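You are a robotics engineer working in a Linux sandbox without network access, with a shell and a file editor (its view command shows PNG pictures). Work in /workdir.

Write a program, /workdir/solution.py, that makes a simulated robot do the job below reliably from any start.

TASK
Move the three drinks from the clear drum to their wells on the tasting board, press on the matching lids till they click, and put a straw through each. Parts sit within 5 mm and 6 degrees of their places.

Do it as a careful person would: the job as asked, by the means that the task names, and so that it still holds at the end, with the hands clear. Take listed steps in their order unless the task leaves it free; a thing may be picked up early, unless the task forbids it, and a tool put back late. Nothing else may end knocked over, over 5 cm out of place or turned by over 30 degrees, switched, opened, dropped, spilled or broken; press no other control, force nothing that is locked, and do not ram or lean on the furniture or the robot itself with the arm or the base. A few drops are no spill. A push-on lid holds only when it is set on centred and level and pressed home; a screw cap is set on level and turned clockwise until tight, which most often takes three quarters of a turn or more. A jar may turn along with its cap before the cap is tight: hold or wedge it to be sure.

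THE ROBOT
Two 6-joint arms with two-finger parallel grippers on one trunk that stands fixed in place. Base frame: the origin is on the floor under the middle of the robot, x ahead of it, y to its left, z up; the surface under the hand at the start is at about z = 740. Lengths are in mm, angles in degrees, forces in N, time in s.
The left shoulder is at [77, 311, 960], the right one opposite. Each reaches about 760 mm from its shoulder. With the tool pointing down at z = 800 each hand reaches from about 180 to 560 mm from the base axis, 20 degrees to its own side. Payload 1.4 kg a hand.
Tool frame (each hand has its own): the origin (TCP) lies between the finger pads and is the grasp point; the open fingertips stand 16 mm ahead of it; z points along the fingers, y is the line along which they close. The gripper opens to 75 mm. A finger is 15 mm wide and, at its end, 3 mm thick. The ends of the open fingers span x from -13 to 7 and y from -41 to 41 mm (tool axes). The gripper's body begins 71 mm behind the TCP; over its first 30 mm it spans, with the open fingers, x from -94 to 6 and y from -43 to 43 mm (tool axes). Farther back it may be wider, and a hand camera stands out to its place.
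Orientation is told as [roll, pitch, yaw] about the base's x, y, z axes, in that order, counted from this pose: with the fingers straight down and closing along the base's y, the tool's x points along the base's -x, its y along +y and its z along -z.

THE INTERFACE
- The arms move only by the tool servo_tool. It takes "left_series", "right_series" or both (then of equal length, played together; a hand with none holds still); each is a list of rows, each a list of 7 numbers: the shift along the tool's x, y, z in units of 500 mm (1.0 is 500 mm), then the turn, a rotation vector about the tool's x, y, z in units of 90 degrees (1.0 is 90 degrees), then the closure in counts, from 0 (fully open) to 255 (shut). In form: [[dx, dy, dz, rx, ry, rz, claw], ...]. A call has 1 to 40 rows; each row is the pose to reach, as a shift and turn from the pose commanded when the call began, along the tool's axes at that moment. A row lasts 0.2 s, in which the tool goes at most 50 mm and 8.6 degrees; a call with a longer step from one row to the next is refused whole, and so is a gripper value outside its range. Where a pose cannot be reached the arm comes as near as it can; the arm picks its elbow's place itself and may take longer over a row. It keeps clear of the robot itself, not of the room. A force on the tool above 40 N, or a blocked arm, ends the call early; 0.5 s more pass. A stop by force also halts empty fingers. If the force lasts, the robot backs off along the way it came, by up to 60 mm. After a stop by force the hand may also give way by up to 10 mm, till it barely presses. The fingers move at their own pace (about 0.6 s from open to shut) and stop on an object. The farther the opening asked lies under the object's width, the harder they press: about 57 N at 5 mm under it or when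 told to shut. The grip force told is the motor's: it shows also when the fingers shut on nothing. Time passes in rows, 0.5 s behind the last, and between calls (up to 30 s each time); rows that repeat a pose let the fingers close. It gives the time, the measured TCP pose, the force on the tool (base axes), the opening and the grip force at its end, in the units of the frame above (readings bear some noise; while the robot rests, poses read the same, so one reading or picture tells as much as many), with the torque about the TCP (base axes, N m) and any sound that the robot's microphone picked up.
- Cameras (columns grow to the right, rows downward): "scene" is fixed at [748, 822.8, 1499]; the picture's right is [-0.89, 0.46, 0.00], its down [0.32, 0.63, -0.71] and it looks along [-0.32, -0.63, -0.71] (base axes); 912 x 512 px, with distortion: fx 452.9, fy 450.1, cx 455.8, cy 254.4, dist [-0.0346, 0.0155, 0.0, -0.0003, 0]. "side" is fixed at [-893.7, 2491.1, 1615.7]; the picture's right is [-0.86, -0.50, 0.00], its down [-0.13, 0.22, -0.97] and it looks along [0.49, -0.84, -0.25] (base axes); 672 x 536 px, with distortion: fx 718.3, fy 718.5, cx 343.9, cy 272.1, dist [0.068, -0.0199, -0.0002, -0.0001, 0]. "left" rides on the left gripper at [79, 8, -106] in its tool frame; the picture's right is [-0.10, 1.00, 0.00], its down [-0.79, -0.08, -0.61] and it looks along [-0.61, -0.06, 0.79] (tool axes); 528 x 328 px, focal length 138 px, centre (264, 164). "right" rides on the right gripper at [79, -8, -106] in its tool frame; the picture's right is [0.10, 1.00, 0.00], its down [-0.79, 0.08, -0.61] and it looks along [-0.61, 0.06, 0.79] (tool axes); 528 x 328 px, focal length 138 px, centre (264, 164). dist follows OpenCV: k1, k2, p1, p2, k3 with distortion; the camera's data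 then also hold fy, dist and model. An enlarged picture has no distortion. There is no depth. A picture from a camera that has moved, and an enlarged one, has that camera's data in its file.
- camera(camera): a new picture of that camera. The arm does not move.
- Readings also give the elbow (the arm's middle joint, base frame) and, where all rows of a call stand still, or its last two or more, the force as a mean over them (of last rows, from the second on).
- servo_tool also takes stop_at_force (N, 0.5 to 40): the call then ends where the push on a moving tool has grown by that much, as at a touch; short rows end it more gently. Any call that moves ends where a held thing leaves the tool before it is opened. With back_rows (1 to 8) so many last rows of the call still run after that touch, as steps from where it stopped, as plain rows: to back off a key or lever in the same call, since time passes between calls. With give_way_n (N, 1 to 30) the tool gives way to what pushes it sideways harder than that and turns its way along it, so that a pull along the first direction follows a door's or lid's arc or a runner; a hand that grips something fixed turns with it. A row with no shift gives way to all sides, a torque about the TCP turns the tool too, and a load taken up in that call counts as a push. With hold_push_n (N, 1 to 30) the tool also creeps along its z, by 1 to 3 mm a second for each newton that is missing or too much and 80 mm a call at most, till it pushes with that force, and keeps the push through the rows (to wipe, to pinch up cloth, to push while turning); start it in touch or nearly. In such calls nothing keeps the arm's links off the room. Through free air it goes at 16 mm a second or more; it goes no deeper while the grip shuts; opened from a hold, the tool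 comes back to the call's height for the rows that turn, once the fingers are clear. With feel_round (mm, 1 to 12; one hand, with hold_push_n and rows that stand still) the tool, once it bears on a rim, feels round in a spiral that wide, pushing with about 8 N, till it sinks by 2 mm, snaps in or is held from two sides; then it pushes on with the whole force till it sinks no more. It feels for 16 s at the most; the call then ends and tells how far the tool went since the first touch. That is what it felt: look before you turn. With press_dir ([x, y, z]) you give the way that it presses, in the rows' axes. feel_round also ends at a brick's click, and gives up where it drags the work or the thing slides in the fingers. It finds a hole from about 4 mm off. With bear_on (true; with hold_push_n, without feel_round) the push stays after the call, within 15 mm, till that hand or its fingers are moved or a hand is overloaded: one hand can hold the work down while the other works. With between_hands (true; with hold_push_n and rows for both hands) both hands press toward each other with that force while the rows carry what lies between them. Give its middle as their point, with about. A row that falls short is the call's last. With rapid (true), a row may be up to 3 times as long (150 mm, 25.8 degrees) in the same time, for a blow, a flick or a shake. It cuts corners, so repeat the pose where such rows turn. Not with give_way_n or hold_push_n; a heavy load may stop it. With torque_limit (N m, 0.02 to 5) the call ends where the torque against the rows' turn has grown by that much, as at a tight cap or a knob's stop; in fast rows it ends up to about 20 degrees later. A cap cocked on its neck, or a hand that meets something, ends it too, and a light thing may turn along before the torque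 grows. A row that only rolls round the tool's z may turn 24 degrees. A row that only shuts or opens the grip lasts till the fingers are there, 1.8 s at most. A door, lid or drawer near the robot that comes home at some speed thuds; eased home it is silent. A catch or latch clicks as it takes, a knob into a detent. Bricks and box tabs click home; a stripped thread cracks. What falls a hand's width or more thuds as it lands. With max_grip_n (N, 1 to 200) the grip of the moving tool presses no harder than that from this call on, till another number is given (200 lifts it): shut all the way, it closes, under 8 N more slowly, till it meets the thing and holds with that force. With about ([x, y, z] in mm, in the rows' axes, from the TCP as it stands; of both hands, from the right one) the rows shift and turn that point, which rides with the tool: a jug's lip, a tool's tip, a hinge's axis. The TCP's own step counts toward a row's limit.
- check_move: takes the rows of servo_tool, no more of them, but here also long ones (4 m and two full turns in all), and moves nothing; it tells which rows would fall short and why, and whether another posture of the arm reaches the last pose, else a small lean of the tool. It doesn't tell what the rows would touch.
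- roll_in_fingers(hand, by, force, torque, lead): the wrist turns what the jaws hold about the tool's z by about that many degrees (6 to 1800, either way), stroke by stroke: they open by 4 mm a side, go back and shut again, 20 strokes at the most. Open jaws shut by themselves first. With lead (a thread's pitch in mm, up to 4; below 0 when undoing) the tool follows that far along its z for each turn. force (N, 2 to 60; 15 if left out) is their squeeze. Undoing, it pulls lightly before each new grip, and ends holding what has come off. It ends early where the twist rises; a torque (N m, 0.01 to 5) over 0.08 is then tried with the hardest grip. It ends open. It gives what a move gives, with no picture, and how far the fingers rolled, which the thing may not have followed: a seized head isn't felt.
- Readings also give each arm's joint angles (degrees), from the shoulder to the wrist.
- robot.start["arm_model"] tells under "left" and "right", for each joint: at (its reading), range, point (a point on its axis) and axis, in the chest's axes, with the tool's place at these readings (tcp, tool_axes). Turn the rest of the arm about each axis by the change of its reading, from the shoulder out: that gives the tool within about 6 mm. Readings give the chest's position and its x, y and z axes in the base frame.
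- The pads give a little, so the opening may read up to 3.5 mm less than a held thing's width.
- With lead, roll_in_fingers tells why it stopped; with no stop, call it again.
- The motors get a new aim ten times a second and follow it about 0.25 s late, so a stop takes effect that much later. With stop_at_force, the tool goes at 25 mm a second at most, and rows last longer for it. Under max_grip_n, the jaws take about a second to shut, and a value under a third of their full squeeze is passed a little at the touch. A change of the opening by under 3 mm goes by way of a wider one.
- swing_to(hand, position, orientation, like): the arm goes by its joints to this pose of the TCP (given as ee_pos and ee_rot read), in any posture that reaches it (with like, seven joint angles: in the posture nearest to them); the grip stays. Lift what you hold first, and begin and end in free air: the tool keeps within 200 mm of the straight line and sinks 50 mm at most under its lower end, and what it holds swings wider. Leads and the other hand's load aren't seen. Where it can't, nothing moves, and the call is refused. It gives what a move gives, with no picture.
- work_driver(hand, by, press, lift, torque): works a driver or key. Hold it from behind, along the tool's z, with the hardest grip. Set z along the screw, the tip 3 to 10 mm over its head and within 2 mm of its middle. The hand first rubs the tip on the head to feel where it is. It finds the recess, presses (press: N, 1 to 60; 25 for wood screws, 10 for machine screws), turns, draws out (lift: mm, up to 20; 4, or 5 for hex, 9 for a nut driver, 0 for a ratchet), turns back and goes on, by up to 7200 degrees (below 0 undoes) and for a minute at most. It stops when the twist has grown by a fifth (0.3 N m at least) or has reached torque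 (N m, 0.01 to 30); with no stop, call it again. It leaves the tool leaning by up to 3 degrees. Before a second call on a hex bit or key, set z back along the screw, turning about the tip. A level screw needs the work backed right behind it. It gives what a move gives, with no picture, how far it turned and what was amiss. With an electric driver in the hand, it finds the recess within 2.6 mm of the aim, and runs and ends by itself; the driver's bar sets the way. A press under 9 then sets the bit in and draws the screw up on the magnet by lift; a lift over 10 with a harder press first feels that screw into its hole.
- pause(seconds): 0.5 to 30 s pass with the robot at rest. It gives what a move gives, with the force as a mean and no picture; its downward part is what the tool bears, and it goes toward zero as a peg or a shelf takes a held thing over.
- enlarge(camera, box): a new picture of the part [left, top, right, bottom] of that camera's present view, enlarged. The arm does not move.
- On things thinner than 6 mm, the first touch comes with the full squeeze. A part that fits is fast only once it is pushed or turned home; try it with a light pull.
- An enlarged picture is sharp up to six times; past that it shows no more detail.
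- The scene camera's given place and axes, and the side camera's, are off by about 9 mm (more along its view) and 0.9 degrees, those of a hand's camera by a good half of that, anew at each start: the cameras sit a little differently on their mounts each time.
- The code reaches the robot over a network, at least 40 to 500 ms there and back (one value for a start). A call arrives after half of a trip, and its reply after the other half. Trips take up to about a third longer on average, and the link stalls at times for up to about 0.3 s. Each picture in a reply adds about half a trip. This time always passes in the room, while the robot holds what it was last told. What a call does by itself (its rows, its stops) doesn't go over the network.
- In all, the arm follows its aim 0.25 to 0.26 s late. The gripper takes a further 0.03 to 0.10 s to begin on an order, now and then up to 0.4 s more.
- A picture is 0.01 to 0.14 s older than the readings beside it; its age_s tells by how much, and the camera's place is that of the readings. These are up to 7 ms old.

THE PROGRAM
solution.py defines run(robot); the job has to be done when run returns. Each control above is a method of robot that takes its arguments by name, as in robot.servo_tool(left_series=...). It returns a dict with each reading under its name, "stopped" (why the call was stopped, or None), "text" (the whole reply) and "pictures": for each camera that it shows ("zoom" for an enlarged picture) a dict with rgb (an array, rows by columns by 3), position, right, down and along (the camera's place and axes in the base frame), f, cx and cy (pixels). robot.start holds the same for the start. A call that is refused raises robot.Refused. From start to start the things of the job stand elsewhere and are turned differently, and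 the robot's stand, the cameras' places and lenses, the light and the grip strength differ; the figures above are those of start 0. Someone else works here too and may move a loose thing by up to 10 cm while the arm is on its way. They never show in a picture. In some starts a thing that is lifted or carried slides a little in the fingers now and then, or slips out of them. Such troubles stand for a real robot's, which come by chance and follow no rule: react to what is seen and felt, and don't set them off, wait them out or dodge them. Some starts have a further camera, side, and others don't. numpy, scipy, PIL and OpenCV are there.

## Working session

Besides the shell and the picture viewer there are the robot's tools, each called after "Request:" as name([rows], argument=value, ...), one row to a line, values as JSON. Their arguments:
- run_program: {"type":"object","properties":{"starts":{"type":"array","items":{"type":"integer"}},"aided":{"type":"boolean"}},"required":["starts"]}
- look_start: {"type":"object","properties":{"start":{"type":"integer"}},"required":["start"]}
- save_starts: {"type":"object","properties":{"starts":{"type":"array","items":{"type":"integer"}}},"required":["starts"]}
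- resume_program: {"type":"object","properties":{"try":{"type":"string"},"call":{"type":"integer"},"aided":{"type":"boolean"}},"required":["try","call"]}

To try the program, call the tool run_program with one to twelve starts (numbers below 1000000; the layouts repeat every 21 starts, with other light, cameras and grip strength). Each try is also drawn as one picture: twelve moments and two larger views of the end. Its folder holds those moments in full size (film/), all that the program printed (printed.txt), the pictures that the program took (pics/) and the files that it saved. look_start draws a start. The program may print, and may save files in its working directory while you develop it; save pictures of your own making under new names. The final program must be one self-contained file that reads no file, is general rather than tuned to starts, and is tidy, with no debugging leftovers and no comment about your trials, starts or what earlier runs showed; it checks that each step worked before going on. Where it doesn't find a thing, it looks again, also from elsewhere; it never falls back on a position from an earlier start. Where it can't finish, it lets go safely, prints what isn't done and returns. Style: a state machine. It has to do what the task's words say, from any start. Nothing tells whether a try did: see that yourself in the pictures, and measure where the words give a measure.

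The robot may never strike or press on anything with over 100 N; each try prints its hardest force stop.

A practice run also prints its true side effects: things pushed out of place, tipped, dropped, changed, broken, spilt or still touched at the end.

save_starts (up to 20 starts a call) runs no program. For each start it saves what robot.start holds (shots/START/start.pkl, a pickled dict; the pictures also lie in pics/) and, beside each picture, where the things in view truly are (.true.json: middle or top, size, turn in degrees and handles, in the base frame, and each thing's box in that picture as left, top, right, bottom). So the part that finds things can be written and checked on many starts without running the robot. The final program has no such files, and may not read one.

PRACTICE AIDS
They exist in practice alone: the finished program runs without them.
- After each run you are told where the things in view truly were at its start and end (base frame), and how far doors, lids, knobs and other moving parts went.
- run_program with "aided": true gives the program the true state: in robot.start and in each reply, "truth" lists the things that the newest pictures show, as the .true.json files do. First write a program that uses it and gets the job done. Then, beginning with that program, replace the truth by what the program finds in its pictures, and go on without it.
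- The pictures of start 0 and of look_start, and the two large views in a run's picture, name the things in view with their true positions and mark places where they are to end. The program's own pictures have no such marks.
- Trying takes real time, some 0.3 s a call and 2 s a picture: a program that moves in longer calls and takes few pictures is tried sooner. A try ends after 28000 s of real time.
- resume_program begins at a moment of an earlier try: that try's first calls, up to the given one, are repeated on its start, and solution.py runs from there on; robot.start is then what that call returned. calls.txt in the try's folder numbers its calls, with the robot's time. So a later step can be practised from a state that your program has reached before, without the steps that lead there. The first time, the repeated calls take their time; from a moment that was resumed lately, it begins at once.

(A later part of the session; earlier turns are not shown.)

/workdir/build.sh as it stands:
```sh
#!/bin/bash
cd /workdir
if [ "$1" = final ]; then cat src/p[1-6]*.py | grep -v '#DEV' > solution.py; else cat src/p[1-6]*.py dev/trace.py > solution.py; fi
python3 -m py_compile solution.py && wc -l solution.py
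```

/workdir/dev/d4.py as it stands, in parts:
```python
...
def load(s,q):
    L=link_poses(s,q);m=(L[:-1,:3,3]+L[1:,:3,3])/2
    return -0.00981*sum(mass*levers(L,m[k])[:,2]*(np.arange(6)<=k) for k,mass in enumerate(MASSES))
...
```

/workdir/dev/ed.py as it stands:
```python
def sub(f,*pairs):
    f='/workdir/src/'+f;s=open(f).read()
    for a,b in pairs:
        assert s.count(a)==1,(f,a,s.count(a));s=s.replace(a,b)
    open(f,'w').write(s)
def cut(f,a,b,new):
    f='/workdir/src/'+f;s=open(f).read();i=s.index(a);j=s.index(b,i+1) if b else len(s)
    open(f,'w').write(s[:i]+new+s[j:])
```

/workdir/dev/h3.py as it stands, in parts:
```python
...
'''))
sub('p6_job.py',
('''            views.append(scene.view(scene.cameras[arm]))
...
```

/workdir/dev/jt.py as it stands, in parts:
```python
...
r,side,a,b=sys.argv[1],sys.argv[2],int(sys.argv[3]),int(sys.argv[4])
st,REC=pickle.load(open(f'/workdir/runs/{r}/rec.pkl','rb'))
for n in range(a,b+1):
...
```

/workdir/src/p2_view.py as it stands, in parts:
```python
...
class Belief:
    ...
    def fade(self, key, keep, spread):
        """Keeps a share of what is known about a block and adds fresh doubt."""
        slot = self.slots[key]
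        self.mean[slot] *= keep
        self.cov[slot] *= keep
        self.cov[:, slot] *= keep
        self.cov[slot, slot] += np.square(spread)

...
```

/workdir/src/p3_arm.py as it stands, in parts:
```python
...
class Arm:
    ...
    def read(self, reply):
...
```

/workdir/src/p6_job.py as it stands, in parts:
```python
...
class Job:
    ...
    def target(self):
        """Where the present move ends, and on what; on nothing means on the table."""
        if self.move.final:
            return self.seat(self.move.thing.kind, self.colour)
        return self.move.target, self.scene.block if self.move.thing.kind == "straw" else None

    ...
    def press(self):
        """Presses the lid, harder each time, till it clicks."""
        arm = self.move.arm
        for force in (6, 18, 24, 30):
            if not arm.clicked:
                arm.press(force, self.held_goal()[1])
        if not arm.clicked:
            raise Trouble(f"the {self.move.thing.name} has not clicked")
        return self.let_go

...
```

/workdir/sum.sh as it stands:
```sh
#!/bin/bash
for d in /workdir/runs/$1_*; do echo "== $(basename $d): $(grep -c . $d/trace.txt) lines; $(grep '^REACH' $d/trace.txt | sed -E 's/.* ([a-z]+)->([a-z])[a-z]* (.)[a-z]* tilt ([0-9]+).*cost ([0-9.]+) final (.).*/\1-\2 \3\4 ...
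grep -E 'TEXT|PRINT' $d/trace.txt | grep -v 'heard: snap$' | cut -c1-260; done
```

```bash
cd /workdir; cat dev/ok.py; ls runs/029_start2103 | head -20; ./sum.sh 029 | cut -c1-200; grep -n -B22 -A12 'PRINT check' runs/029_start2103/trace.txt | cut -c1-200
```

```text
"""ok.py NNN: judge the end state from the last truth in the record"""
import sys,glob,os
print(os.listdir(sorted(glob.glob(f'/workdir/runs/{sys.argv[1]}_*'))[0]))
calls.txt
film
film.png
fits.pkl
pics
printed.txt
rec.pkl
solution.py
trace.txt
== 029_start2100: 508 lines; cr l30 0.4|co l24 3.0|cg l24 0.0|lo l24 1.3|lg l24 1.2|lr r42 7.9*|lr l30 1.6|sr l42 0.9|so l48 1.2|sg r48 1.3|
PRINT Done: three drinks in their wells, with lids and straws.
== 029_start2101: 513 lines; cr l36 0.9|co l24 0.0|cg l24 0.0|lo l24 1.3|lg l24 1.2|lr r48 7.3*|lr l24 1.0|sr l30 0.6|so l36 0.8|sg l42 1.2|
PRINT Done: three drinks in their wells, with lids and straws.
== 029_start2102: 548 lines; cg l24 0.0|cr l30 0.3|co l24 0.1|lr l30 1.5|lo l24 1.2|lg r24 5.6*|lg l24 1.2|sg l42 1.2|sr l48 1.5|so l60 1.8|
PRINT enter: the orange cup has not found its way in
PRINT Done: three drinks in their wells, with lids and straws.
== 029_start2103: 521 lines; cg r30 0.5|co r36 0.6|cr l72 5.4*|cr r18 0.5|lg r30 2.4|lo r42 2.7|lr r48 3.8|sg r42 1.1|so r30 0.4|sr r24 0.0|
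PRINT check: the red lid is not where it should be
PRINT Done: three drinks in their wells, with lids and straws.
== 029_start2104: 489 lines; cr l24 0.3|co l24 0.5|cg l30 0.7|lr l48 4.7|lo l42 2.2|lg r24 1.3|sr l42 1.1|so l54 1.5|sg r36 0.7|
PRINT Done: three drinks in their wells, with lids and straws.
== 029_start2105: 478 lines; cr l24 0.4|co l24 0.0|cg l24 0.4|lr r42 2.3|lo l24 1.2|lg r30 1.6|sr l36 0.7|so l42 1.1|sg r48 1.2|
PRINT Done: three drinks in their wells, with lids and straws.
== 029_start2106: 505 lines; cr l30 0.4|co l24 0.1|cg l24 0.2|lo l24 1.4|lg r24 1.2|lr r24 6.0*|lr l30 1.4|sr l54 1.6|so r42 0.9|sg r24 0.1|
PRINT Done: three drinks in their wells, with lids and straws.
== 029_start2107: 646 lines; cg l24 0.1|cr l24 0.0|co l12 1.7|lg r24 1.7|lr r30 1.9|lo r24 1.2|sr l42 0.9|sg r24 0.0|so r30 0.6|
   TEXT 3 head pan, tilt: [16.2, 62.2]
   TEXT 6 head pan, tilt: [16.2, 62.2]
   TEXT 10 head pan, tilt: [16.2, 62.2]
   TEXT 12 head pan, tilt: [16.2, 62.2]
   TEXT 13 head pan, tilt: [16.2, 62.2]
   TEXT 15 head pan, tilt: [16.2, 62.2]
   TEXT 21 head pan, tilt: [16.2, 62.2]
   TEXT 25 head pan, tilt: [16.2, 62.2]
   TEXT 27 head pan, tilt: [16.2, 62.2]
   TEXT 29 head pan, tilt: [16.2, 62.2]
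   TEXT 31 head pan, tilt: [16.2, 62.2]
   TEXT 32 head pan, tilt: [16.2, 62.2]
   TEXT 34 head pan, tilt: [16.2, 62.2]
   TEXT 40 head pan, tilt: [16.2, 62.2]
   TEXT 41 head pan, tilt: [16.2, 62.2]
   TEXT 42 head pan, tilt: [16.2, 62.2]
   TEXT 45 head pan, tilt: [16.2, 62.2]
   TEXT 46 head pan, tilt: [16.2, 62.2]
   TEXT 49 head pan, tilt: [16.2, 62.2]
   TEXT 52 head pan, tilt: [16.2, 62.2]
   TEXT 54 head pan, tilt: [16.2, 62.2]
   TEXT 56 head pan, tilt: [16.2, 62.2]
   TEXT 58 head pan, tilt: [16.2, 62.2]
   TEXT 59 head pan, tilt: [16.2, 62.2]
   TEXT 61 head pan, tilt: [16.2, 62.2]
   TEXT 65 head pan, tilt: [16.2, 62.2]
   TEXT 69 head pan, tilt: [16.2, 62.2]
   TEXT 71 head pan, tilt: [16.2, 62.2]
   TEXT 73 head pan, tilt: [16.2, 62.2]
   TEXT 74 head pan, tilt: [16.2, 62.2]
   TEXT 76 head pan, tilt: [16.2, 62.2]
   TEXT 82 head pan, tilt: [16.2, 62.2]
   TEXT 83 head pan, tilt: [16.2, 62.2]
   TEXT 86 head pan, tilt: [16.2, 62.2]
   TEXT 89 head pan, tilt: [16.2, 62.2]
   TEXT 91 head pan, tilt: [16.2, 62.2]
   TEXT 92 head pan, tilt: [16.2, 62.2]
   TEXT 94 head pan, tilt: [16.2, 62.2]
   TEXT 96 head pan, tilt: [16.2, 62.2]
   TEXT 97 head pan, tilt: [16.2, 62.2]
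   TEXT 99 head pan, tilt: [16.2, 62.2]
   TEXT 103 head pan, tilt: [16.2, 62.2]
   TEXT 107 head pan, tilt: [16.2, 62.2]
   TEXT 109 head pan, tilt: [16.2, 62.2]
   TEXT 111 head pan, tilt: [16.2, 62.2]
   TEXT 113 head pan, tilt: [16.2, 62.2]
   TEXT 114 head pan, tilt: [16.2, 62.2]
   TEXT 116 head pan, tilt: [16.2, 62.2]
   TEXT 117 head pan, tilt: [16.2, 62.2]
   TEXT 122 head pan, tilt: [16.2, 62.2]
   TEXT 123 head pan, tilt: [16.2, 62.2]
   TEXT 124 head pan, tilt: [16.2, 62.2]
   TEXT 127 head pan, tilt: [16.2, 62.2]
   TEXT 130 head pan, tilt: [16.2, 62.2]
   TEXT 132 head pan, tilt: [16.2, 62.2]
   TEXT 134 head pan, tilt: [16.2, 62.2]
   TEXT 136 head pan, tilt: [16.2, 62.2]
   TEXT 137 head pan, tilt: [16.2, 62.2]
   TEXT 139 head pan, tilt: [16.2, 62.2]
   TEXT 143 head pan, tilt: [16.2, 62.2]
   TEXT 144 head pan, tilt: [16.2, 62.2]
   TEXT 148 head pan, tilt: [16.2, 62.2]
   TEXT 150 head pan, tilt: [16.2, 62.2]
   TEXT 152 head pan, tilt: [16.2, 62.2]
   TEXT 153 head pan, tilt: [16.2, 62.2]
   TEXT 155 head pan, tilt: [16.2, 62.2]
   TEXT 157 head pan, tilt: [16.2, 62.2]
   TEXT 158 head pan, tilt: [16.2, 62.2]
   TEXT 160 head pan, tilt: [16.2, 62.2]
   TEXT 165 head pan, tilt: [16.2, 62.2]
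   TEXT 168 head pan, tilt: [16.2, 62.2]
   TEXT 171 head pan, tilt: [16.2, 62.2]
   TEXT 173 head pan, tilt: [16.2, 62.2]
   TEXT 174 head pan, tilt: [16.2, 62.2]
   TEXT 176 head pan, tilt: [16.2, 62.2]
   TEXT 180 head pan, tilt: [16.2, 62.2]
   TEXT 184 head pan, tilt: [16.2, 62.2]
   TEXT 186 head pan, tilt: [16.2, 62.2]
   TEXT 188 head pan, tilt: [16.2, 62.2]
   TEXT 190 head pan, tilt: [16.2, 62.2]
   TEXT 192 head pan, tilt: [16.2, 62.2]
   TEXT 193 head pan, tilt: [16.2, 62.2]
   TEXT 195 head pan, tilt: [16.2, 62.2]
   TEXT 201 head pan, tilt: [16.2, 62.2]
   TEXT 202 head pan, tilt: [16.2, 62.2]
   TEXT 203 head pan, tilt: [16.2, 62.2]
   TEXT 206 head pan, tilt: [16.2, 62.2]
   TEXT 207 head pan, tilt: [16.2, 62.2]
   TEXT 210 head pan, tilt: [16.2, 62.2]
   TEXT 213 head pan, tilt: [16.2, 62.2]
   TEXT 215 head pan, tilt: [16.2, 62.2]
   TEXT 216 head pan, tilt: [16.2, 62.2]
   TEXT 218 head pan, tilt: [16.2, 62.2]
   TEXT 222 head pan, tilt: [16.2, 62.2]
   TEXT 227 head pan, tilt: [16.2, 62.2]
   TEXT 229 head pan, tilt: [16.2, 62.2]
   TEXT 231 head pan, tilt: [16.2, 62.2]
   TEXT 232 head pan, tilt: [16.2, 62.2]
   TEXT 233 head pan, tilt: [16.2, 62.2]
   TEXT 234 head pan, tilt: [16.2, 62.2]
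   TEXT 235 head pan, tilt: [16.2, 62.2]
   TEXT 237 head pan, tilt: [16.2, 62.2]
   TEXT 238 head pan, tilt: [16.2, 62.2]
   TEXT 240 head pan, tilt: [16.2, 62.2]
   TEXT 242 head pan, tilt: [16.2, 62.2]
   TEXT 243 head pan, tilt: [16.2, 62.2]
   TEXT 245 head pan, tilt: [16.2, 62.2]
   TEXT 250 head pan, tilt: [16.2, 62.2]
   TEXT 251 head pan, tilt: [16.2, 62.2]
   TEXT 254 head pan, tilt: [16.2, 62.2]
   TEXT 257 head pan, tilt: [16.2, 62.2]
   TEXT 259 head pan, tilt: [16.2, 62.2]
   TEXT 260 head pan, tilt: [16.2, 62.2]
   TEXT 262 head pan, tilt: [16.2, 62.2]
   TEXT 268 head pan, tilt: [16.2, 62.2]
   TEXT 269 head pan, tilt: [16.2, 62.2]
   TEXT 273 head pan, tilt: [16.2, 62.2]
   TEXT 275 head pan, tilt: [16.2, 62.2]
   TEXT 277 head pan, tilt: [16.2, 62.2]
   TEXT 278 head pan, tilt: [16.2, 62.2]
   TEXT 280 head pan, tilt: [16.2, 62.2]
   TEXT 285 head pan, tilt: [16.2, 62.2]
   TEXT 288 head pan, tilt: [16.2, 62.2]
   TEXT 291 head pan, tilt: [16.2, 62.2]
   TEXT 294 head pan, tilt: [16.2, 62.2]
   TEXT 297 head pan, tilt: [16.2, 62.2]
   TEXT 298 head pan, tilt: [16.2, 62.2]
   TEXT 299 head pan, tilt: [16.2, 62.2]
   TEXT 300 head pan, tilt: [16.2, 62.2]
   TEXT 303 head pan, tilt: [16.2, 62.2]
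   TEXT 306 head pan, tilt: [16.2, 62.2]
   TEXT 307 head pan, tilt: [16.2, 62.2]
   TEXT 309 head pan, tilt: [16.2, 62.2]
   TEXT 314 head pan, tilt: [16.2, 62.2]
   TEXT 315 head pan, tilt: [16.2, 62.2]
   TEXT 319 head pan, tilt: [16.2, 62.2]
   TEXT 321 head pan, tilt: [16.2, 62.2]
   TEXT 323 head pan, tilt: [16.2, 62.2]
   TEXT 324 head pan, tilt: [16.2, 62.2]
   TEXT 326 head pan, tilt: [16.2, 62.2]
   TEXT 331 head pan, tilt: [16.2, 62.2]
   TEXT 332 head pan, tilt: [16.2, 62.2]
   TEXT 335 head pan, tilt: [16.2, 62.2]
   TEXT 338 head pan, tilt: [16.2, 62.2]
   TEXT 341 head pan, tilt: [16.2, 62.2]
   TEXT 342 head pan, tilt: [16.2, 62.2]
   TEXT 343 head pan, tilt: [16.2, 62.2]
   TEXT 344 head pan, tilt: [16.2, 62.2]
   TEXT 345 head pan, tilt: [16.2, 62.2]
   TEXT 348 head pan, tilt: [16.2, 62.2]
   TEXT 351 head pan, tilt: [16.2, 62.2]
   TEXT 352 head pan, tilt: [16.2, 62.2]
   TEXT 354 head pan, tilt: [16.2, 62.2]
   TEXT 358 head pan, tilt: [16.2, 62.2]
   TEXT 362 head pan, tilt: [16.2, 62.2]
   TEXT 364 head pan, tilt: [16.2, 62.2]
   TEXT 366 head pan, tilt: [16.2, 62.2]
   TEXT 367 head pan, tilt: [16.2, 62.2]
   TEXT 369 head pan, tilt: [16.2, 62.2]
   TEXT 374 head pan, tilt: [16.2, 62.2]
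   TEXT 377 head pan, tilt: [16.2, 62.2]
   TEXT 380 head pan, tilt: [16.2, 62.2]
   TEXT 383 head pan, tilt: [16.2, 62.2]
   TEXT 386 head pan, tilt: [16.2, 62.2]
   TEXT 389 head pan, tilt: [16.2, 62.2]
   TEXT 390 head pan, tilt: [16.2, 62.2]
   TEXT 392 head pan, tilt: [16.2, 62.2]
PRINT Done: three drinks in their wells, with lids and straws.
== 029_start2108: 478 lines; cg l24 0.0|co l30 0.6|cr l24 0.0|lg l24 1.2|lo l24 1.3|lr r36 1.9|sg l36 0.6|so l36 0.7|sr l42 1.0|
PRINT Done: three drinks in their wells, with lids and straws.
== 029_start2109: 466 lines; cr l24 0.2|co l18 3.6|cg l24 0.1|lr r42 2.1|lo r30 2.1|lg r30 1.7|sr l48 1.2|so r42 1.2|sg r48 1.3|
PRINT Done: three drinks in their wells, with lids and straws.
== 029_start2113: 522 lines; cg l42 1.4|co l24 0.2|cr l30 1.4|lg l42 2.2|lr l36 1.9|lo r24 5.4*|lo l24 1.1|sg l54 2.0|so l60 2.0|sr r66 2.1|
PRINT Done: three drinks in their wells, with lids and straws.
== 029_start2118: 512 lines; cr l24 0.2|co l24 0.8|cg l24 1.4|lo l24 1.4|lg r24 1.2|lr r24 5.7*|lr l24 1.3|sr l48 1.2|so r48 1.4|sg r36 0.6|
PRINT Done: three drinks in their wells, with lids and straws.
326-ENTER call 295 t 483.5 
327-  296 look right: board True 0.83 0.94 1 n136  | cola cup True 0.70 0.81 5 n113  | red lid True 0.74 0.77 0 n97  
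328-  297 look scene: board True 0.99 0.84 0 n58  | cola cup True 0.75 0.82 3 n74  | red lid True 0.93 0.99 1 n68  
329-  298 poise False part-target [ 3.3 -0.2 14.8] lean 1.6 w 31.2
330-  299 look right: board True 0.80 0.95 2 n128  | cola cup True 0.55 0.66 1 n109  | red lid True 0.74 0.79 0 n97  
331-  300 look scene: board True 0.97 0.83 0 n59  | cola cup True 0.78 0.82 0 n68  | red lid True 0.97 0.94 0 n68  
332-  300 poise True part-target [ 3.4  0.5 15. ] lean 1.6 w 31.2
333-  301 lower  part-target [0.1 0.9 2.8] lean 0.1 w 31.2
334-  302 look right: board True 0.87 0.92 2 n114  | cola cup True 0.79 0.85 2 n73  | red lid True 0.75 0.79 0 n97  
335-  303 look scene: board True 0.95 0.82 0 n65  | cola cup True 0.76 0.85 1 n55  | red lid True 0.84 0.96 0 n67  
336-PRESS call 303 t 492.9 
337-  304 press 6 part-target [-2.7  1.3 -0.7] lean 0.8 w 31.2
338-   TEXT 305 heard: snap
339-  305 press 18 part-target [-2.4  1.5 -2.1] lean 0.9 w 31.2
340-LET_GO call 305 t 501.7 
341-  306 grip 50.0 grip-part [ 1.6  0.1 -2.1] w 50.2
342-  307 glide  grip-part [ 1.8 -0.6 27. ] w 50.2
343-CHECK call 307 t 506.0 
344-  308 look right: board True 0.86 0.93 2 n122  | cola cup False 0.71 0.79 46 n56  | red lid True 0.79 0.89 1 n115  
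345-  309 travel right [ 239.5 -289.5 1051.4] grip-part [-256.1   46.1  197.5] w 50.2
346-  310 look scene: board True 0.88 0.89 0 n207  | cola cup False 0.50 0.29 1 n45  | red lid True 0.74 0.71 0 n89  
347-CHECK red lid [-2.   0.3 -0.7] 0.2
348:PRINT check: the red lid is not where it should be
349-   trouble pics 311 312
350-RECOVER call 312 t 510.9 
351-  313 grip 50.0 grip-part [-256.2   46.3  197.5] w 50.2
352-SURVEY call 313 t 514.2 
353-  317 travel left [ 370.4  127.6 1057.9]  w 74.9
354-  319 travel left [ 240.   289.4 1049.8]  w 74.9
355-  320 travel right [ 369.9 -128.9 1058.6]  w 50.2
356-  322 travel right [ 240.5 -290.8 1050.1]  w 50.2
357-  322 look scene:  (2 ok)
358-  322 look left:  (1 ok)
359-  322 look right:  (1 ok)
360-  322 look left:  (2 ok)
```

```bash
cd /workdir && grep -n -B26 -A22 'PRINT enter' runs/029_start2102/trace.txt | cut -c1-200
```

```text
132-  105 look scene:  (5 ok)
133-GRASP call 105 t 188.5 
134-  106 look left: orange cup True 0.51 0.89 2 n109  
135-  107 glide  grip-part [-3.4  0.5 27.4] w 74.9
136-  108 look left: orange cup True 0.47 0.89 1 n110  
137-  109 glide  grip-part [0.8 0.1 0.8] w 74.9
138-  110 look left: orange cup True 0.47 0.90 0 n112  
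139-  110 poise True grip-part [0.6 0.2 0.4] w 74.9
140-  111 grip 0 grip-part [1.  0.3 1. ] w 54.7
141-  112 glide  part-target [-137.8  157.3   37.9] lean 0.1 w 54.4
142-  113 look left: orange cup True 0.50 0.90 0 n107  
143-BRING call 113 t 202.8 
144-  114 travel left [525.9 133.5 870.8] part-target [-0.8 -1.1 43.4] lean 0.3 w 54.4
145-  116 look left:  (5 ok)
146-  116 look scene:  (3 ok)
147-ENTER call 116 t 209.4 
148-  117 look left: board True 0.78 0.99 1 n156  | orange cup True 0.45 0.89 0 n107  
149-  118 look scene: board True 0.85 0.98 0 n160  | orange cup True 0.58 0.90 0 n62  
150-  122 poise False part-target [ 4.  -1.1 30.8] lean 1.6 w 54.4
151-  123 look left: board True 0.79 0.99 2 n151  | orange cup True 0.42 0.86 0 n107  
152-  124 look scene: board True 0.85 0.99 0 n152  | orange cup True 0.56 0.92 0 n63  
153-  124 poise True part-target [ 4.5 -0.6 31.1] lean 1.5 w 54.4
154-  125 lower  part-target [ 1.2 -0.3 22.4] lean 0.5 w 54.7
155-  126 lower  part-target [ 1.4 -0.5 22. ] lean 0.5 w 54.7
156-  127 look left: board True 0.76 0.99 13 n154  | orange cup True 0.36 0.87 23 n108  
157-  128 look scene: board True 0.86 0.96 0 n156  | orange cup True 0.54 0.84 7 n63  
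158:PRINT enter: the orange cup has not found its way in
159-   trouble pics 129 130
160-RECOVER call 130 t 226.0 
161-  131 glide  part-target [ 9.  -2.1 45.3] lean 3.3 w 54.7
162-  132 look left: orange cup True 0.44 0.88 7 n110  
163-  133 look scene: orange cup True 0.60 0.92 2 n65  
164-REDIRECT call 133 t 231.3 
165-BRING call 133 t 231.3 
166-  134 travel left [528.5 133.2 877.5] part-target [ 3.8 -1.2 48. ] lean 0.5 w 54.7
167-  136 look left:  (5 ok)
168-  136 look scene:  (3 ok)
169-ENTER call 136 t 234.8 
170-  137 look left: board True 0.78 0.98 1 n156  | orange cup True 0.45 0.86 0 n109  
171-  138 look scene: board True 0.84 0.98 0 n165  | orange cup True 0.62 0.95 0 n62  
172-  141 poise False part-target [ 3.2 -1.2 29. ] lean 1.1 w 54.7
173-  142 look left: board True 0.80 0.99 2 n159  | orange cup True 0.42 0.86 0 n109  
174-  143 look scene: board True 0.85 0.97 0 n157  | orange cup True 0.56 0.89 0 n64  
175-  143 poise True part-target [ 3.6 -0.9 28.7] lean 1.0 w 54.7
176-  144 lower  part-target [-0.3  0.4 17.1] lean 0.5 w 54.7
177-  145 lower  part-target [-2.4  0.9 12.1] lean 1.1 w 54.7
178-  146 look left: board True 0.82 0.99 1 n168  | orange cup True 0.36 0.82 0 n109  
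179-  147 look scene: board True 0.87 0.96 0 n156  | orange cup True 0.51 0.87 0 n60  
180-SINK call 147 t 249.8 
```

```bash
cd /workdir && sed -i "s/grep -v 'heard: snap\$'/grep -v 'heard: snap\$' | grep -v 'head pan, tilt: [^/]*\$'/" sum.sh && python3 - <<'EOF'
import pickle,glob,numpy as np
st,REC=pickle.load(open('runs/029_start2107/rec.pkl','rb'))
print(st['text'][:1500]);print(st.keys())
for c,p in st['pictures'].items(): print(c,{k:(v if k!='rgb' else v.shape) for k,v in p.items()})
EOF
grep -l 'head pan' runs/*/trace.txt; python3 dev/pic.py 029_start2103:308,310,311,312 029_start2107:7
```

```text
runs/027_start50005/trace.txt
runs/029_start2107/trace.txtsed: -e expression #1, char 79: unknown option to 's'
```

View /workdir/pics/a.png

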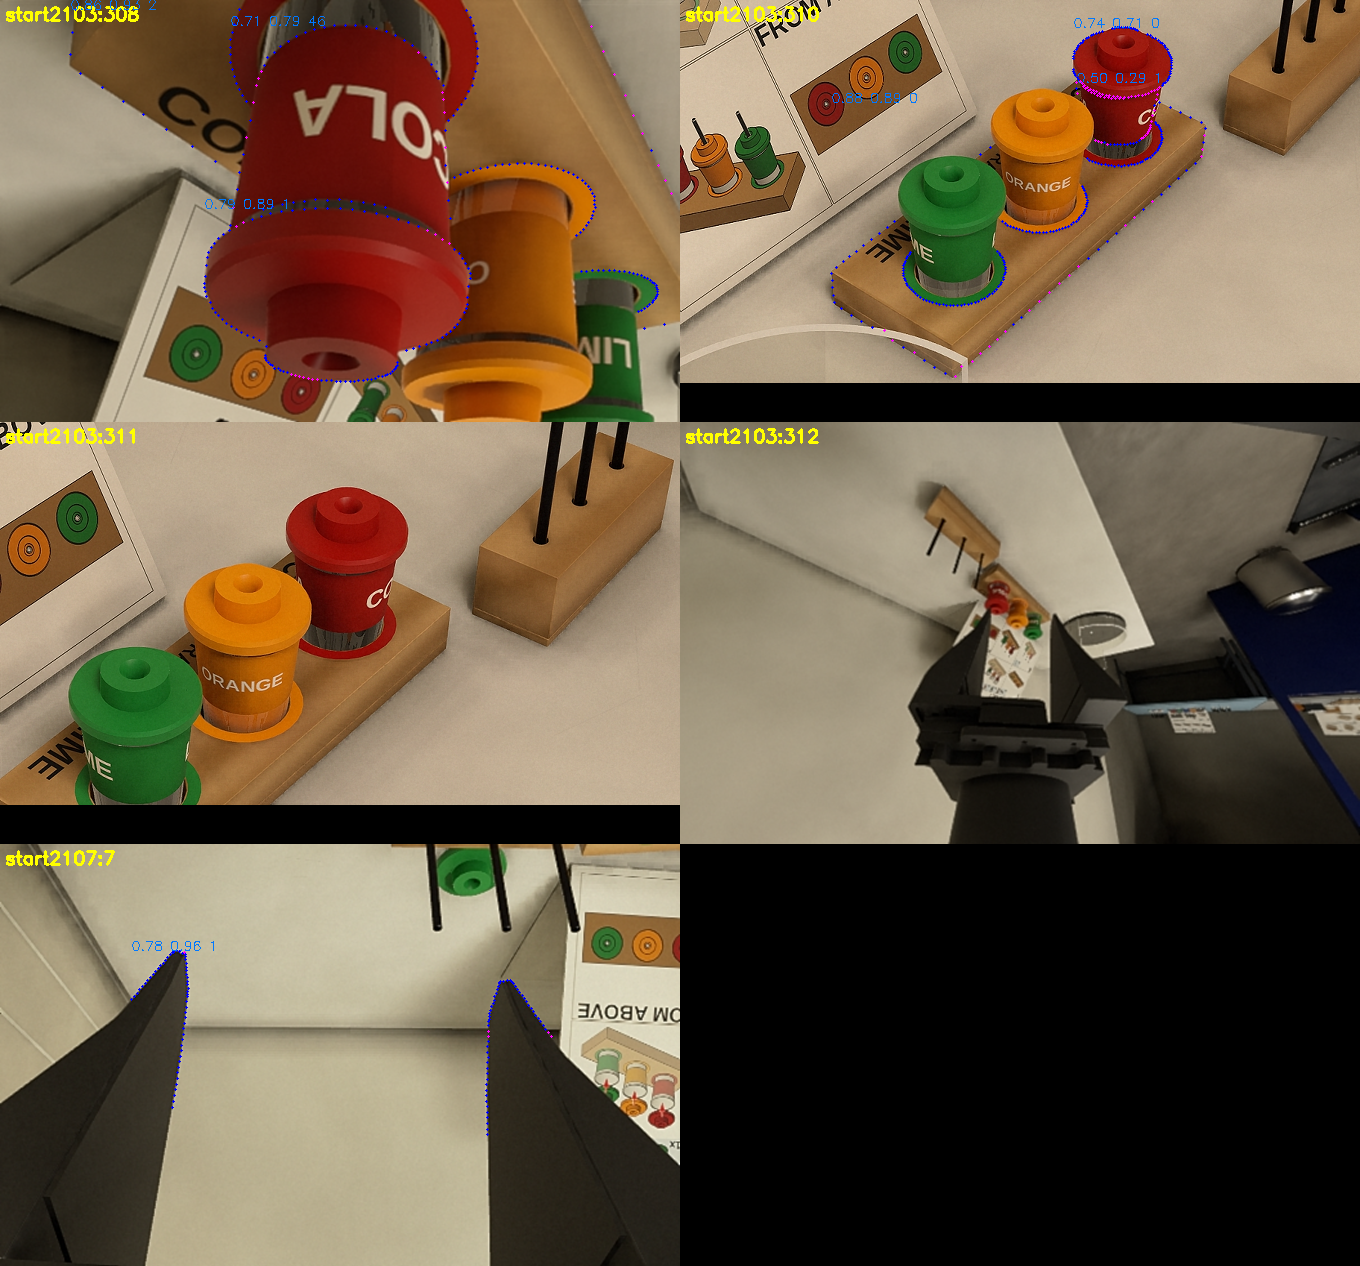

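```bash
cd /workdir && python3 - <<'EOF'
s=open('sum.sh').read().replace("grep -v 'heard: snap$'","grep -v 'heard: snap$' | grep -vE 'head pan, tilt: [^/]*$'");open('sum.sh','w').write(s)
import pickle,glob,numpy as np
np.set_printoptions(precision=2,suppress=True)
for r in('029_start2107','027_start50005'):
    st,REC=pickle.load(open(f'runs/{r}/rec.pkl','rb'))
    print(st['text'][:1500]);print(st.keys())
    for c,p in st['pictures'].items(): print(c,{k:(v if k!='rgb' else v.shape) for k,v in p.items()})
EOF
```

```text
t: 0.0
left_ee_pos: [285.6, 424.5, 1003.0]
left_ee_rot: [0.3, 1.5, 0.6]
left_wrist_force: [0.5, -0.3, -0.5]
left_moment: [0.0, 0.0, 0.05]
left_grip_width: 74.9
left_finger_force: 0.0
left_joint angles: [-24.4, 6.7, 0.0, 92.6, 81.9, 90.9, -23.8]
left_elbow: [106.0, 321.1, 1221.9]
right_ee_pos: [289.1, -166.4, 1012.1]
right_ee_rot: [1.1, -0.1, 0.5]
right_wrist_force: [0.1, 0.0, -0.1]
right_moment: [0.0, 0.01, -0.01]
right_grip_width: 74.9
right_finger_force: 0.0
right_joint angles: [25.7, 6.9, 0.0, 90.0, 82.5, 89.1, 25.1]
right_elbow: [105.8, -278.1, 1222.0]
chest position: [0.1, -0.0, 959.9]
chest axes: [[1.0, -0.0004, 0.0], [0.0004, 1.0, 0.0], [0.0, 0.0, 1.0]]
head pan, tilt: [16.2, 62.2]
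dict_keys(['stopped', 'text', 't', 'left_ee_pos', 'left_ee_rot', 'left_wrist_force', 'left_moment', 'left_grip_width', 'left_finger_force', 'left_joint angles', 'left_elbow', 'right_ee_pos', 'right_ee_rot', 'right_wrist_force', 'right_moment', 'right_grip_width', 'right_finger_force', 'right_joint angles', 'right_elbow', 'chest position', 'chest axes', 'head pan, tilt', 'pictures', 'arm_model'])
scene {'position': array([  21.3,   19.5, 1475.8]), 'right': array([ 0.28, -0.96,  0.  ]), 'down': array([-0.85, -0.25, -0.47]), 'along': array([ 0.45,  0.13, -0.88]), 'f': 386.6, 'cx': 455.8, 'cy': 254.4, 'fy': 384.2, 'dist': array([-0.03,  0.02,  0.  , -0.  ,  0.  ]), 'model': 'radial', 'age_s': 0.123, 'rgb': (512, 912, 3)}
right {'position': array([ 209.3, -177.2, 1118.3]), 'right': array([-0.11,  0.99,  0.02]), 'down': array([0.78, 0.07, 0.62]), 'along': array([ 0.61,  0.08, -0.79]), 'f': 138.4, 'cx': 264.0, 'cy': 164.0, 'age_s': 0.099, 'rgb': (328, 528, 3)}
left {'position': array([ 208.6,  430.6, 1111.5]), 'right': array([0.09, 1.  , 0.  ]), 'down': array([ 0.8 , -0.07,  0.59]), 'along': array([ 0.59, -0.05, -0.81]), 'f': 138.4, 'cx': 264.0, 'cy': 164.0, 'age_s': 0.122, 'rgb': (328, 528, 3)}
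side {'position': array([ 672.6,  921.1, 1297.2]), 'right': array([-0.93,  0.36,  0.  ]), 'down': array([ 0.18,  0.46, -0.87]), 'along': array([-0.32, -0.81, -0.5 ]), 'f': 578.0, 'cx': 343.9, 'cy': 272.1, 'fy': 578.2, 'dist': array([ 0.07, -0.02, -0.  , -0.  ,  0.  ]), 'model': 'radial', 'age_s': 0.117, 'rgb': (536, 672, 3)}
t: 0.0
left_ee_pos: [278.4, 439.9, 984.9]
left_ee_rot: [-1.0, 1.1, 0.6]
left_wrist_force: [0.4, 0.4, -0.8]
left_moment: [-0.01, -0.01, 0.02]
left_grip_width: 75.0
left_finger_force: 0.0
left_joint angles: [-28.4, 6.8, 0.0, 96.5, 78.2, 89.7, -27.7]
left_elbow: [105.0, 324.0, 1222.1]
right_ee_pos: [306.3, -133.9, 1007.1]
right_ee_rot: [0.3, -0.6, 0.7]
right_wrist_force: [0.4, -0.3, -0.6]
right_moment: [0.0, -0.03, -0.02]
right_grip_width: 75.0
right_finger_force: 0.0
right_joint angles: [29.9, 13.5, 0.0, 83.1, 82.7, 90.1, 29.1]
right_elbow: [130.8, -258.9, 1217.0]
chest position: [0.0, -0.1, 960.1]
chest axes: [[1.0, -0.0004, 0.0], [0.0004, 1.0, 0.0], [0.0, 0.0, 1.0]]
head pan, tilt: [8.6, 59.0]
dict_keys(['stopped', 'text', 't', 'left_ee_pos', 'left_ee_rot', 'left_wrist_force', 'left_moment', 'left_grip_width', 'left_finger_force', 'left_joint angles', 'left_elbow', 'right_ee_pos', 'right_ee_rot', 'right_wrist_force', 'right_moment', 'right_grip_width', 'right_finger_force', 'right_joint angles', 'right_elbow', 'chest position', 'chest axes', 'head pan, tilt', 'pictures', 'arm_model'])
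scene {'position': array([  27.4,   11.1, 1479.7]), 'right': array([ 0.15, -0.99,  0.  ]), 'down': array([-0.85, -0.13, -0.51]), 'along': array([ 0.51,  0.08, -0.86]), 'f': 368.6, 'cx': 455.8, 'cy': 254.4, 'fy': 366.3, 'dist': array([-0.03,  0.02,  0.  , -0.  ,  0.  ]), 'model': 'radial', 'age_s': 0.107, 'rgb': (512, 912, 3)}
right {'position': array([ 226.1, -143.3, 1113. ]), 'right': array([-0.11,  0.99,  0.  ]), 'down': array([0.78, 0.08, 0.62]), 'along': array([ 0.62,  0.07, -0.78]), 'f': 138.4, 'cx': 264.0, 'cy': 164.0, 'age_s': 0.101, 'rgb': (328, 528, 3)}
left {'position': array([ 201.1,  448. , 1093.2]), 'right': array([ 0.09,  1.  , -0.02]), 'down': array([ 0.8 , -0.06,  0.6 ]), 'along': array([ 0.6 , -0.07, -0.8 ]), 'f': 138.4, 'cx': 264.0, 'cy': 164.0, 'age_s': 0.121, 'rgb': (328, 528, 3)}
side {'position': array([ 784.4,  944.8, 1108.1]), 'right': array([-0.91,  0.41,  0.  ]), 'down': array([ 0.11,  0.24, -0.97]), 'along': array([-0.4 , -0.88, -0.26]), 'f': 718.3, 'cx': 343.9, 'cy': 272.1, 'fy': 718.5, 'dist': array([ 0.07, -0.02, -0.  , -0.  ,  0.  ]), 'model': 'radial', 'age_s': 0.108, 'rgb': (536, 672, 3)}
```

View /workdir/runs/029_start2107/film.png

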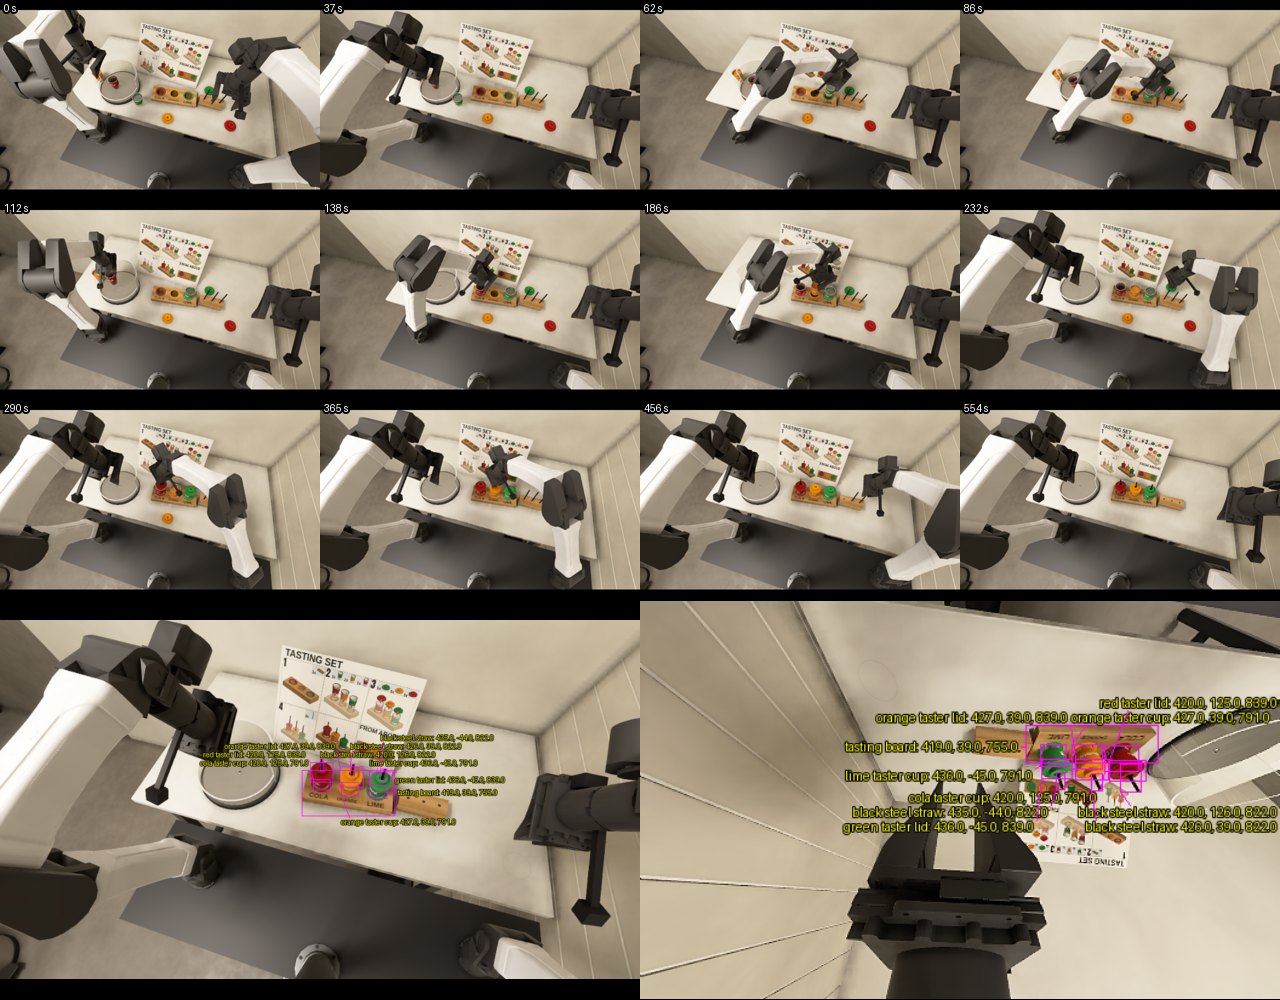

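```bash
cd /workdir/dev && python3 - <<'EOF'
from ed import *
sub('p6_job.py',('''        """Presses the lid, harder each time, till it clicks."""
        arm = self.move.arm
''','''        """Presses the lid, harder each time, till it clicks. The cup may shift in its well meanwhile."""
        arm = self.move.arm
        self.scene.belief.fade(self.target()[1], 1, [1.5, 1.5, 0, 0.3, 0.3, 0])
'''))
EOF
cd .. && ./build.sh; grep -c 'SLID' runs/029*/trace.txt | tr '\n' ' '; ls shots/17 shots/17/pics; cat dev/l17b.py; ls -d runs/*start17 runs/*start38 runs/*start59; grep peak runs/026_start59/trace.txt | head -12
```

```text
1646 solution.py
runs/029_start2100/trace.txt:0 runs/029_start2101/trace.txt:1 runs/029_start2102/trace.txt:2 runs/029_start2103/trace.txt:1 runs/029_start2104/trace.txt:3 runs/029_start2105/trace.txt:0 runs/029_start2106/trace.txt:1 runs/029_start2107/trace.txt:0 runs/029_start2108/trace.txt:0 runs/029_start2109/trace.txt:0 runs/029_start2113/trace.txt:1 runs/029_start2118/trace.txt:3 shots/17:
pics
start.pkl

shots/17/pics:
000_left.json
000_left.png
000_left.true.json
000_right.json
000_right.png
000_right.true.json
000_scene.json
000_scene.png
000_scene.true.json
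000_side.json
000_side.png
000_side.true.json
exec(open('/workdir/dev/l17.py').read().split('for arm in S.arms:')[0])
for arm in S.arms:
  o=src-LINKS[0]*(1,arm.side,1);y=np.degrees(np.arctan2(o[1],o[0]))
  for pt in((-4,0,8),(-1,0,8),(0,0,10),(1,0,11)):
   for op in(75,68):
    G=grid(np.arange(54,86,1.),np.arange(-44,30,4.))
    T=np.array([tool_pose(src+t.pivot,y+sw,tl,pt) for tl,sw in G]);J=arm.solve(T);B=hand_balls(op,arm.side)
    C=np.einsum('...ij,bj->...bi',T[:,:3,:3],B[:,:3])+T[:,None,:3,3];g=S.gap(S.drum,C)-B[:,3]
    out=''
    for e in(24,30):
      s=np.where(J[:,2]>e,g.min(1),-99);k=s.argmax();out+=f' | e{e} {G[k]} gap {s[k]:.1f} ball {B[g[k].argmin()]}'
    print(arm.name,pt,op,out)
runs/012_start17
runs/026_start59
   peak board [ 550. -224.  740.] 228 3.2
   peak block [ 346. -396.  740.] -135.0 5.2
   peak green lid [ 222. -392.  740.] 0 3.7
   peak red lid [ 438. -448.  740.] 0 4.6
   peak orange lid [446. -92. 740.] 0 4.2
   peak leaflet [ 662. -332.  740.] -45 7.3
   peak drum [730.  36. 740.] 0 1.6
   peak lime cup [694.  36. 740.] 0 1.5
   peak cola cup [546.   8. 740.] 0 3.1
   peak orange cup [738. -44. 740.] 0 1.4ls: cannot access 'runs/*start38': No such file or directory
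```

Request:
look_start(start=38)

```text
t: 0.0
left_ee_pos: [275.3, 0.3, 967.3]
left_ee_rot: [-0.5, -1.6, -0.8]
left_wrist_force: [-0.4, -0.1, 0.3]
left_moment: [0.01, 0.0, 0.01]
left_grip_width: 75.0
left_finger_force: 0.1
left_joint angles: [49.5, 26.8, 0.0, 73.9, 77.8, 90.8, 48.7]
left_elbow: [150.0, 193.9, 1196.2]
right_ee_pos: [291.1, -401.6, 1008.3]
right_ee_rot: [-1.0, -0.2, -0.5]
right_wrist_force: [-1.3, 0.3, -0.1]
right_moment: [0.01, -0.05, -0.04]
right_grip_width: 75.0
right_finger_force: 0.1
right_joint angles: [-19.8, 4.4, 0.0, 93.6, 81.5, 90.9, -19.3]
right_elbow: [97.9, -314.1, 1223.1]
chest position: [-0.2, -0.4, 960.0]
chest axes: [[1.0, 0.0, 0.0], [0.0, 1.0, 0.0], [0.0, 0.0, 1.0]]
pictures: runs/030_start38/pics/000_scene.png, runs/030_start38/pics/000_right.png, runs/030_start38/pics/000_left.png, runs/030_start38/pics/000_side.png
```

View /workdir/runs/030_start38/pics/000_scene.png

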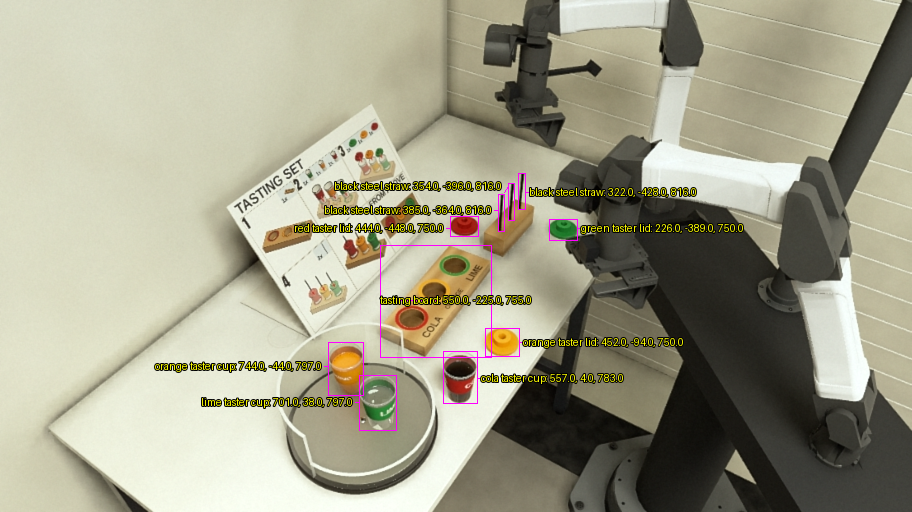

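```bash
cd /workdir && cat dev/l17.py && python3 dev/l17b.py && grep -n 'shift in its well' solution.py
```

```text
import sys;sys.path.insert(0,'/workdir/dev')
from pl1 import *
np.set_printoptions(precision=1,suppress=True,linewidth=200)
S=scene_of(17);P=Planner(S);t=S.cups['orange'];src=S.where(t)[:3,3]
for c in('red','green'):S.put(S.cups[c],pose(carry(S.where(S.board),WELLS[c])),np.zeros(6))
for arm in S.arms:
    o=src-LINKS[0]*(1,arm.side,1);y=np.degrees(np.arctan2(o[1],o[0]))
    for tilt in(54,60,66,72,78):
      for sw in (0,) if arm.side>0 else (0,-26,-39):
        g=grip_pose(t,src,y+sw,tilt);col=np.array([shifted(g,UP*h) for h in(0,18,35,53)])
        print(arm.name,tilt,sw,arm.solve(g),arm.solve(col)[:,2],P.gaps(arm,col,hand_balls(75,arm.side),[t]).min(0))
left (-4, 0, 8) 75  | e24 [80. -8.] gap -4.8 ball [  88.    9. -120.   20.] | e30 [81. -8.] gap -4.8 ball [  88.    9. -120.   20.]
left (-4, 0, 8) 68  | e24 [80. -8.] gap -4.8 ball [  88.    9. -120.   20.] | e30 [81. -8.] gap -4.8 ball [  88.    9. -120.   20.]
left (-1, 0, 8) 75  | e24 [ 81. -12.] gap -1.9 ball [  88.    9. -120.   20.] | e30 [82. -8.] gap -4.3 ball [  88.    9. -120.   20.]
left (-1, 0, 8) 68  | e24 [ 81. -12.] gap -1.9 ball [  88.    9. -120.   20.] | e30 [82. -8.] gap -4.3 ball [  88.    9. -120.   20.]
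left (0, 0, 10) 75  | e24 [ 81. -12.] gap -0.6 ball [  88.    9. -120.   20.] | e30 [ 82. -12.] gap -3.1 ball [  88.    9. -120.   20.]
left (0, 0, 10) 68  | e24 [ 81. -12.] gap -0.6 ball [  88.    9. -120.   20.] | e30 [ 82. -12.] gap -3.1 ball [  88.    9. -120.   20.]
left (1, 0, 11) 75  | e24 [ 81. -12.] gap -0.6 ball [  88.    9. -120.   20.] | e30 [ 82. -12.] gap -1.9 ball [  88.    9. -120.   20.]
left (1, 0, 11) 68  | e24 [ 81. -12.] gap -0.6 ball [  88.    9. -120.   20.] | e30 [ 82. -12.] gap -1.9 ball [  88.    9. -120.   20.]
right (-4, 0, 8) 75  | e24 [83. 24.] gap -7.1 ball [ -5.5  49.5 -60.   12. ] | e30 [83. 24.] gap -7.1 ball [ -5.5  49.5 -60.   12. ]
right (-4, 0, 8) 68  | e24 [69.  4.] gap -7.5 ball [  1.2 -39.3 -18.    5.3] | e30 [69.  4.] gap -7.5 ball [  1.2 -39.3 -18.    5.3]
right (-1, 0, 8) 75  | e24 [84. 24.] gap -7.0 ball [ -9.  36. -81.  18.] | e30 [84. 24.] gap -7.0 ball [ -9.  36. -81.  18.]
right (-1, 0, 8) 68  | e24 [69.  8.] gap -7.4 ball [  1.2 -39.3 -18.    5.3] | e30 [69.  8.] gap -7.4 ball [  1.2 -39.3 -18.    5.3]
right (0, 0, 10) 75  | e24 [69. 12.] gap -6.5 ball [-14.8 -42.8 -18.    5.3] | e30 [69. 12.] gap -6.5 ball [-14.8 -42.8 -18.    5.3]
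right (0, 0, 10) 68  | e24 [62.  4.] gap -7.1 ball [  1.2 -39.3 -18.    5.3] | e30 [65.  0.] gap -7.2 ball [-10.2 -41.1 -27.    7.1]
right (1, 0, 11) 75  | e24 [70. 16.] gap -5.9 ball [ -6.8 -42.8 -18.    5.3] | e30 [70. 16.] gap -5.9 ball [ -6.8 -42.8 -18.    5.3]
right (1, 0, 11) 68  | e24 [65.  0.] gap -6.9 ball [  1.2 -39.3 -18.    5.3] | e30 [65.  0.] gap -6.9 ball [  1.2 -39.3 -18.    5.3]
1490:        """Presses the lid, harder each time, till it clicks. The cup may shift in its well meanwhile."""
```

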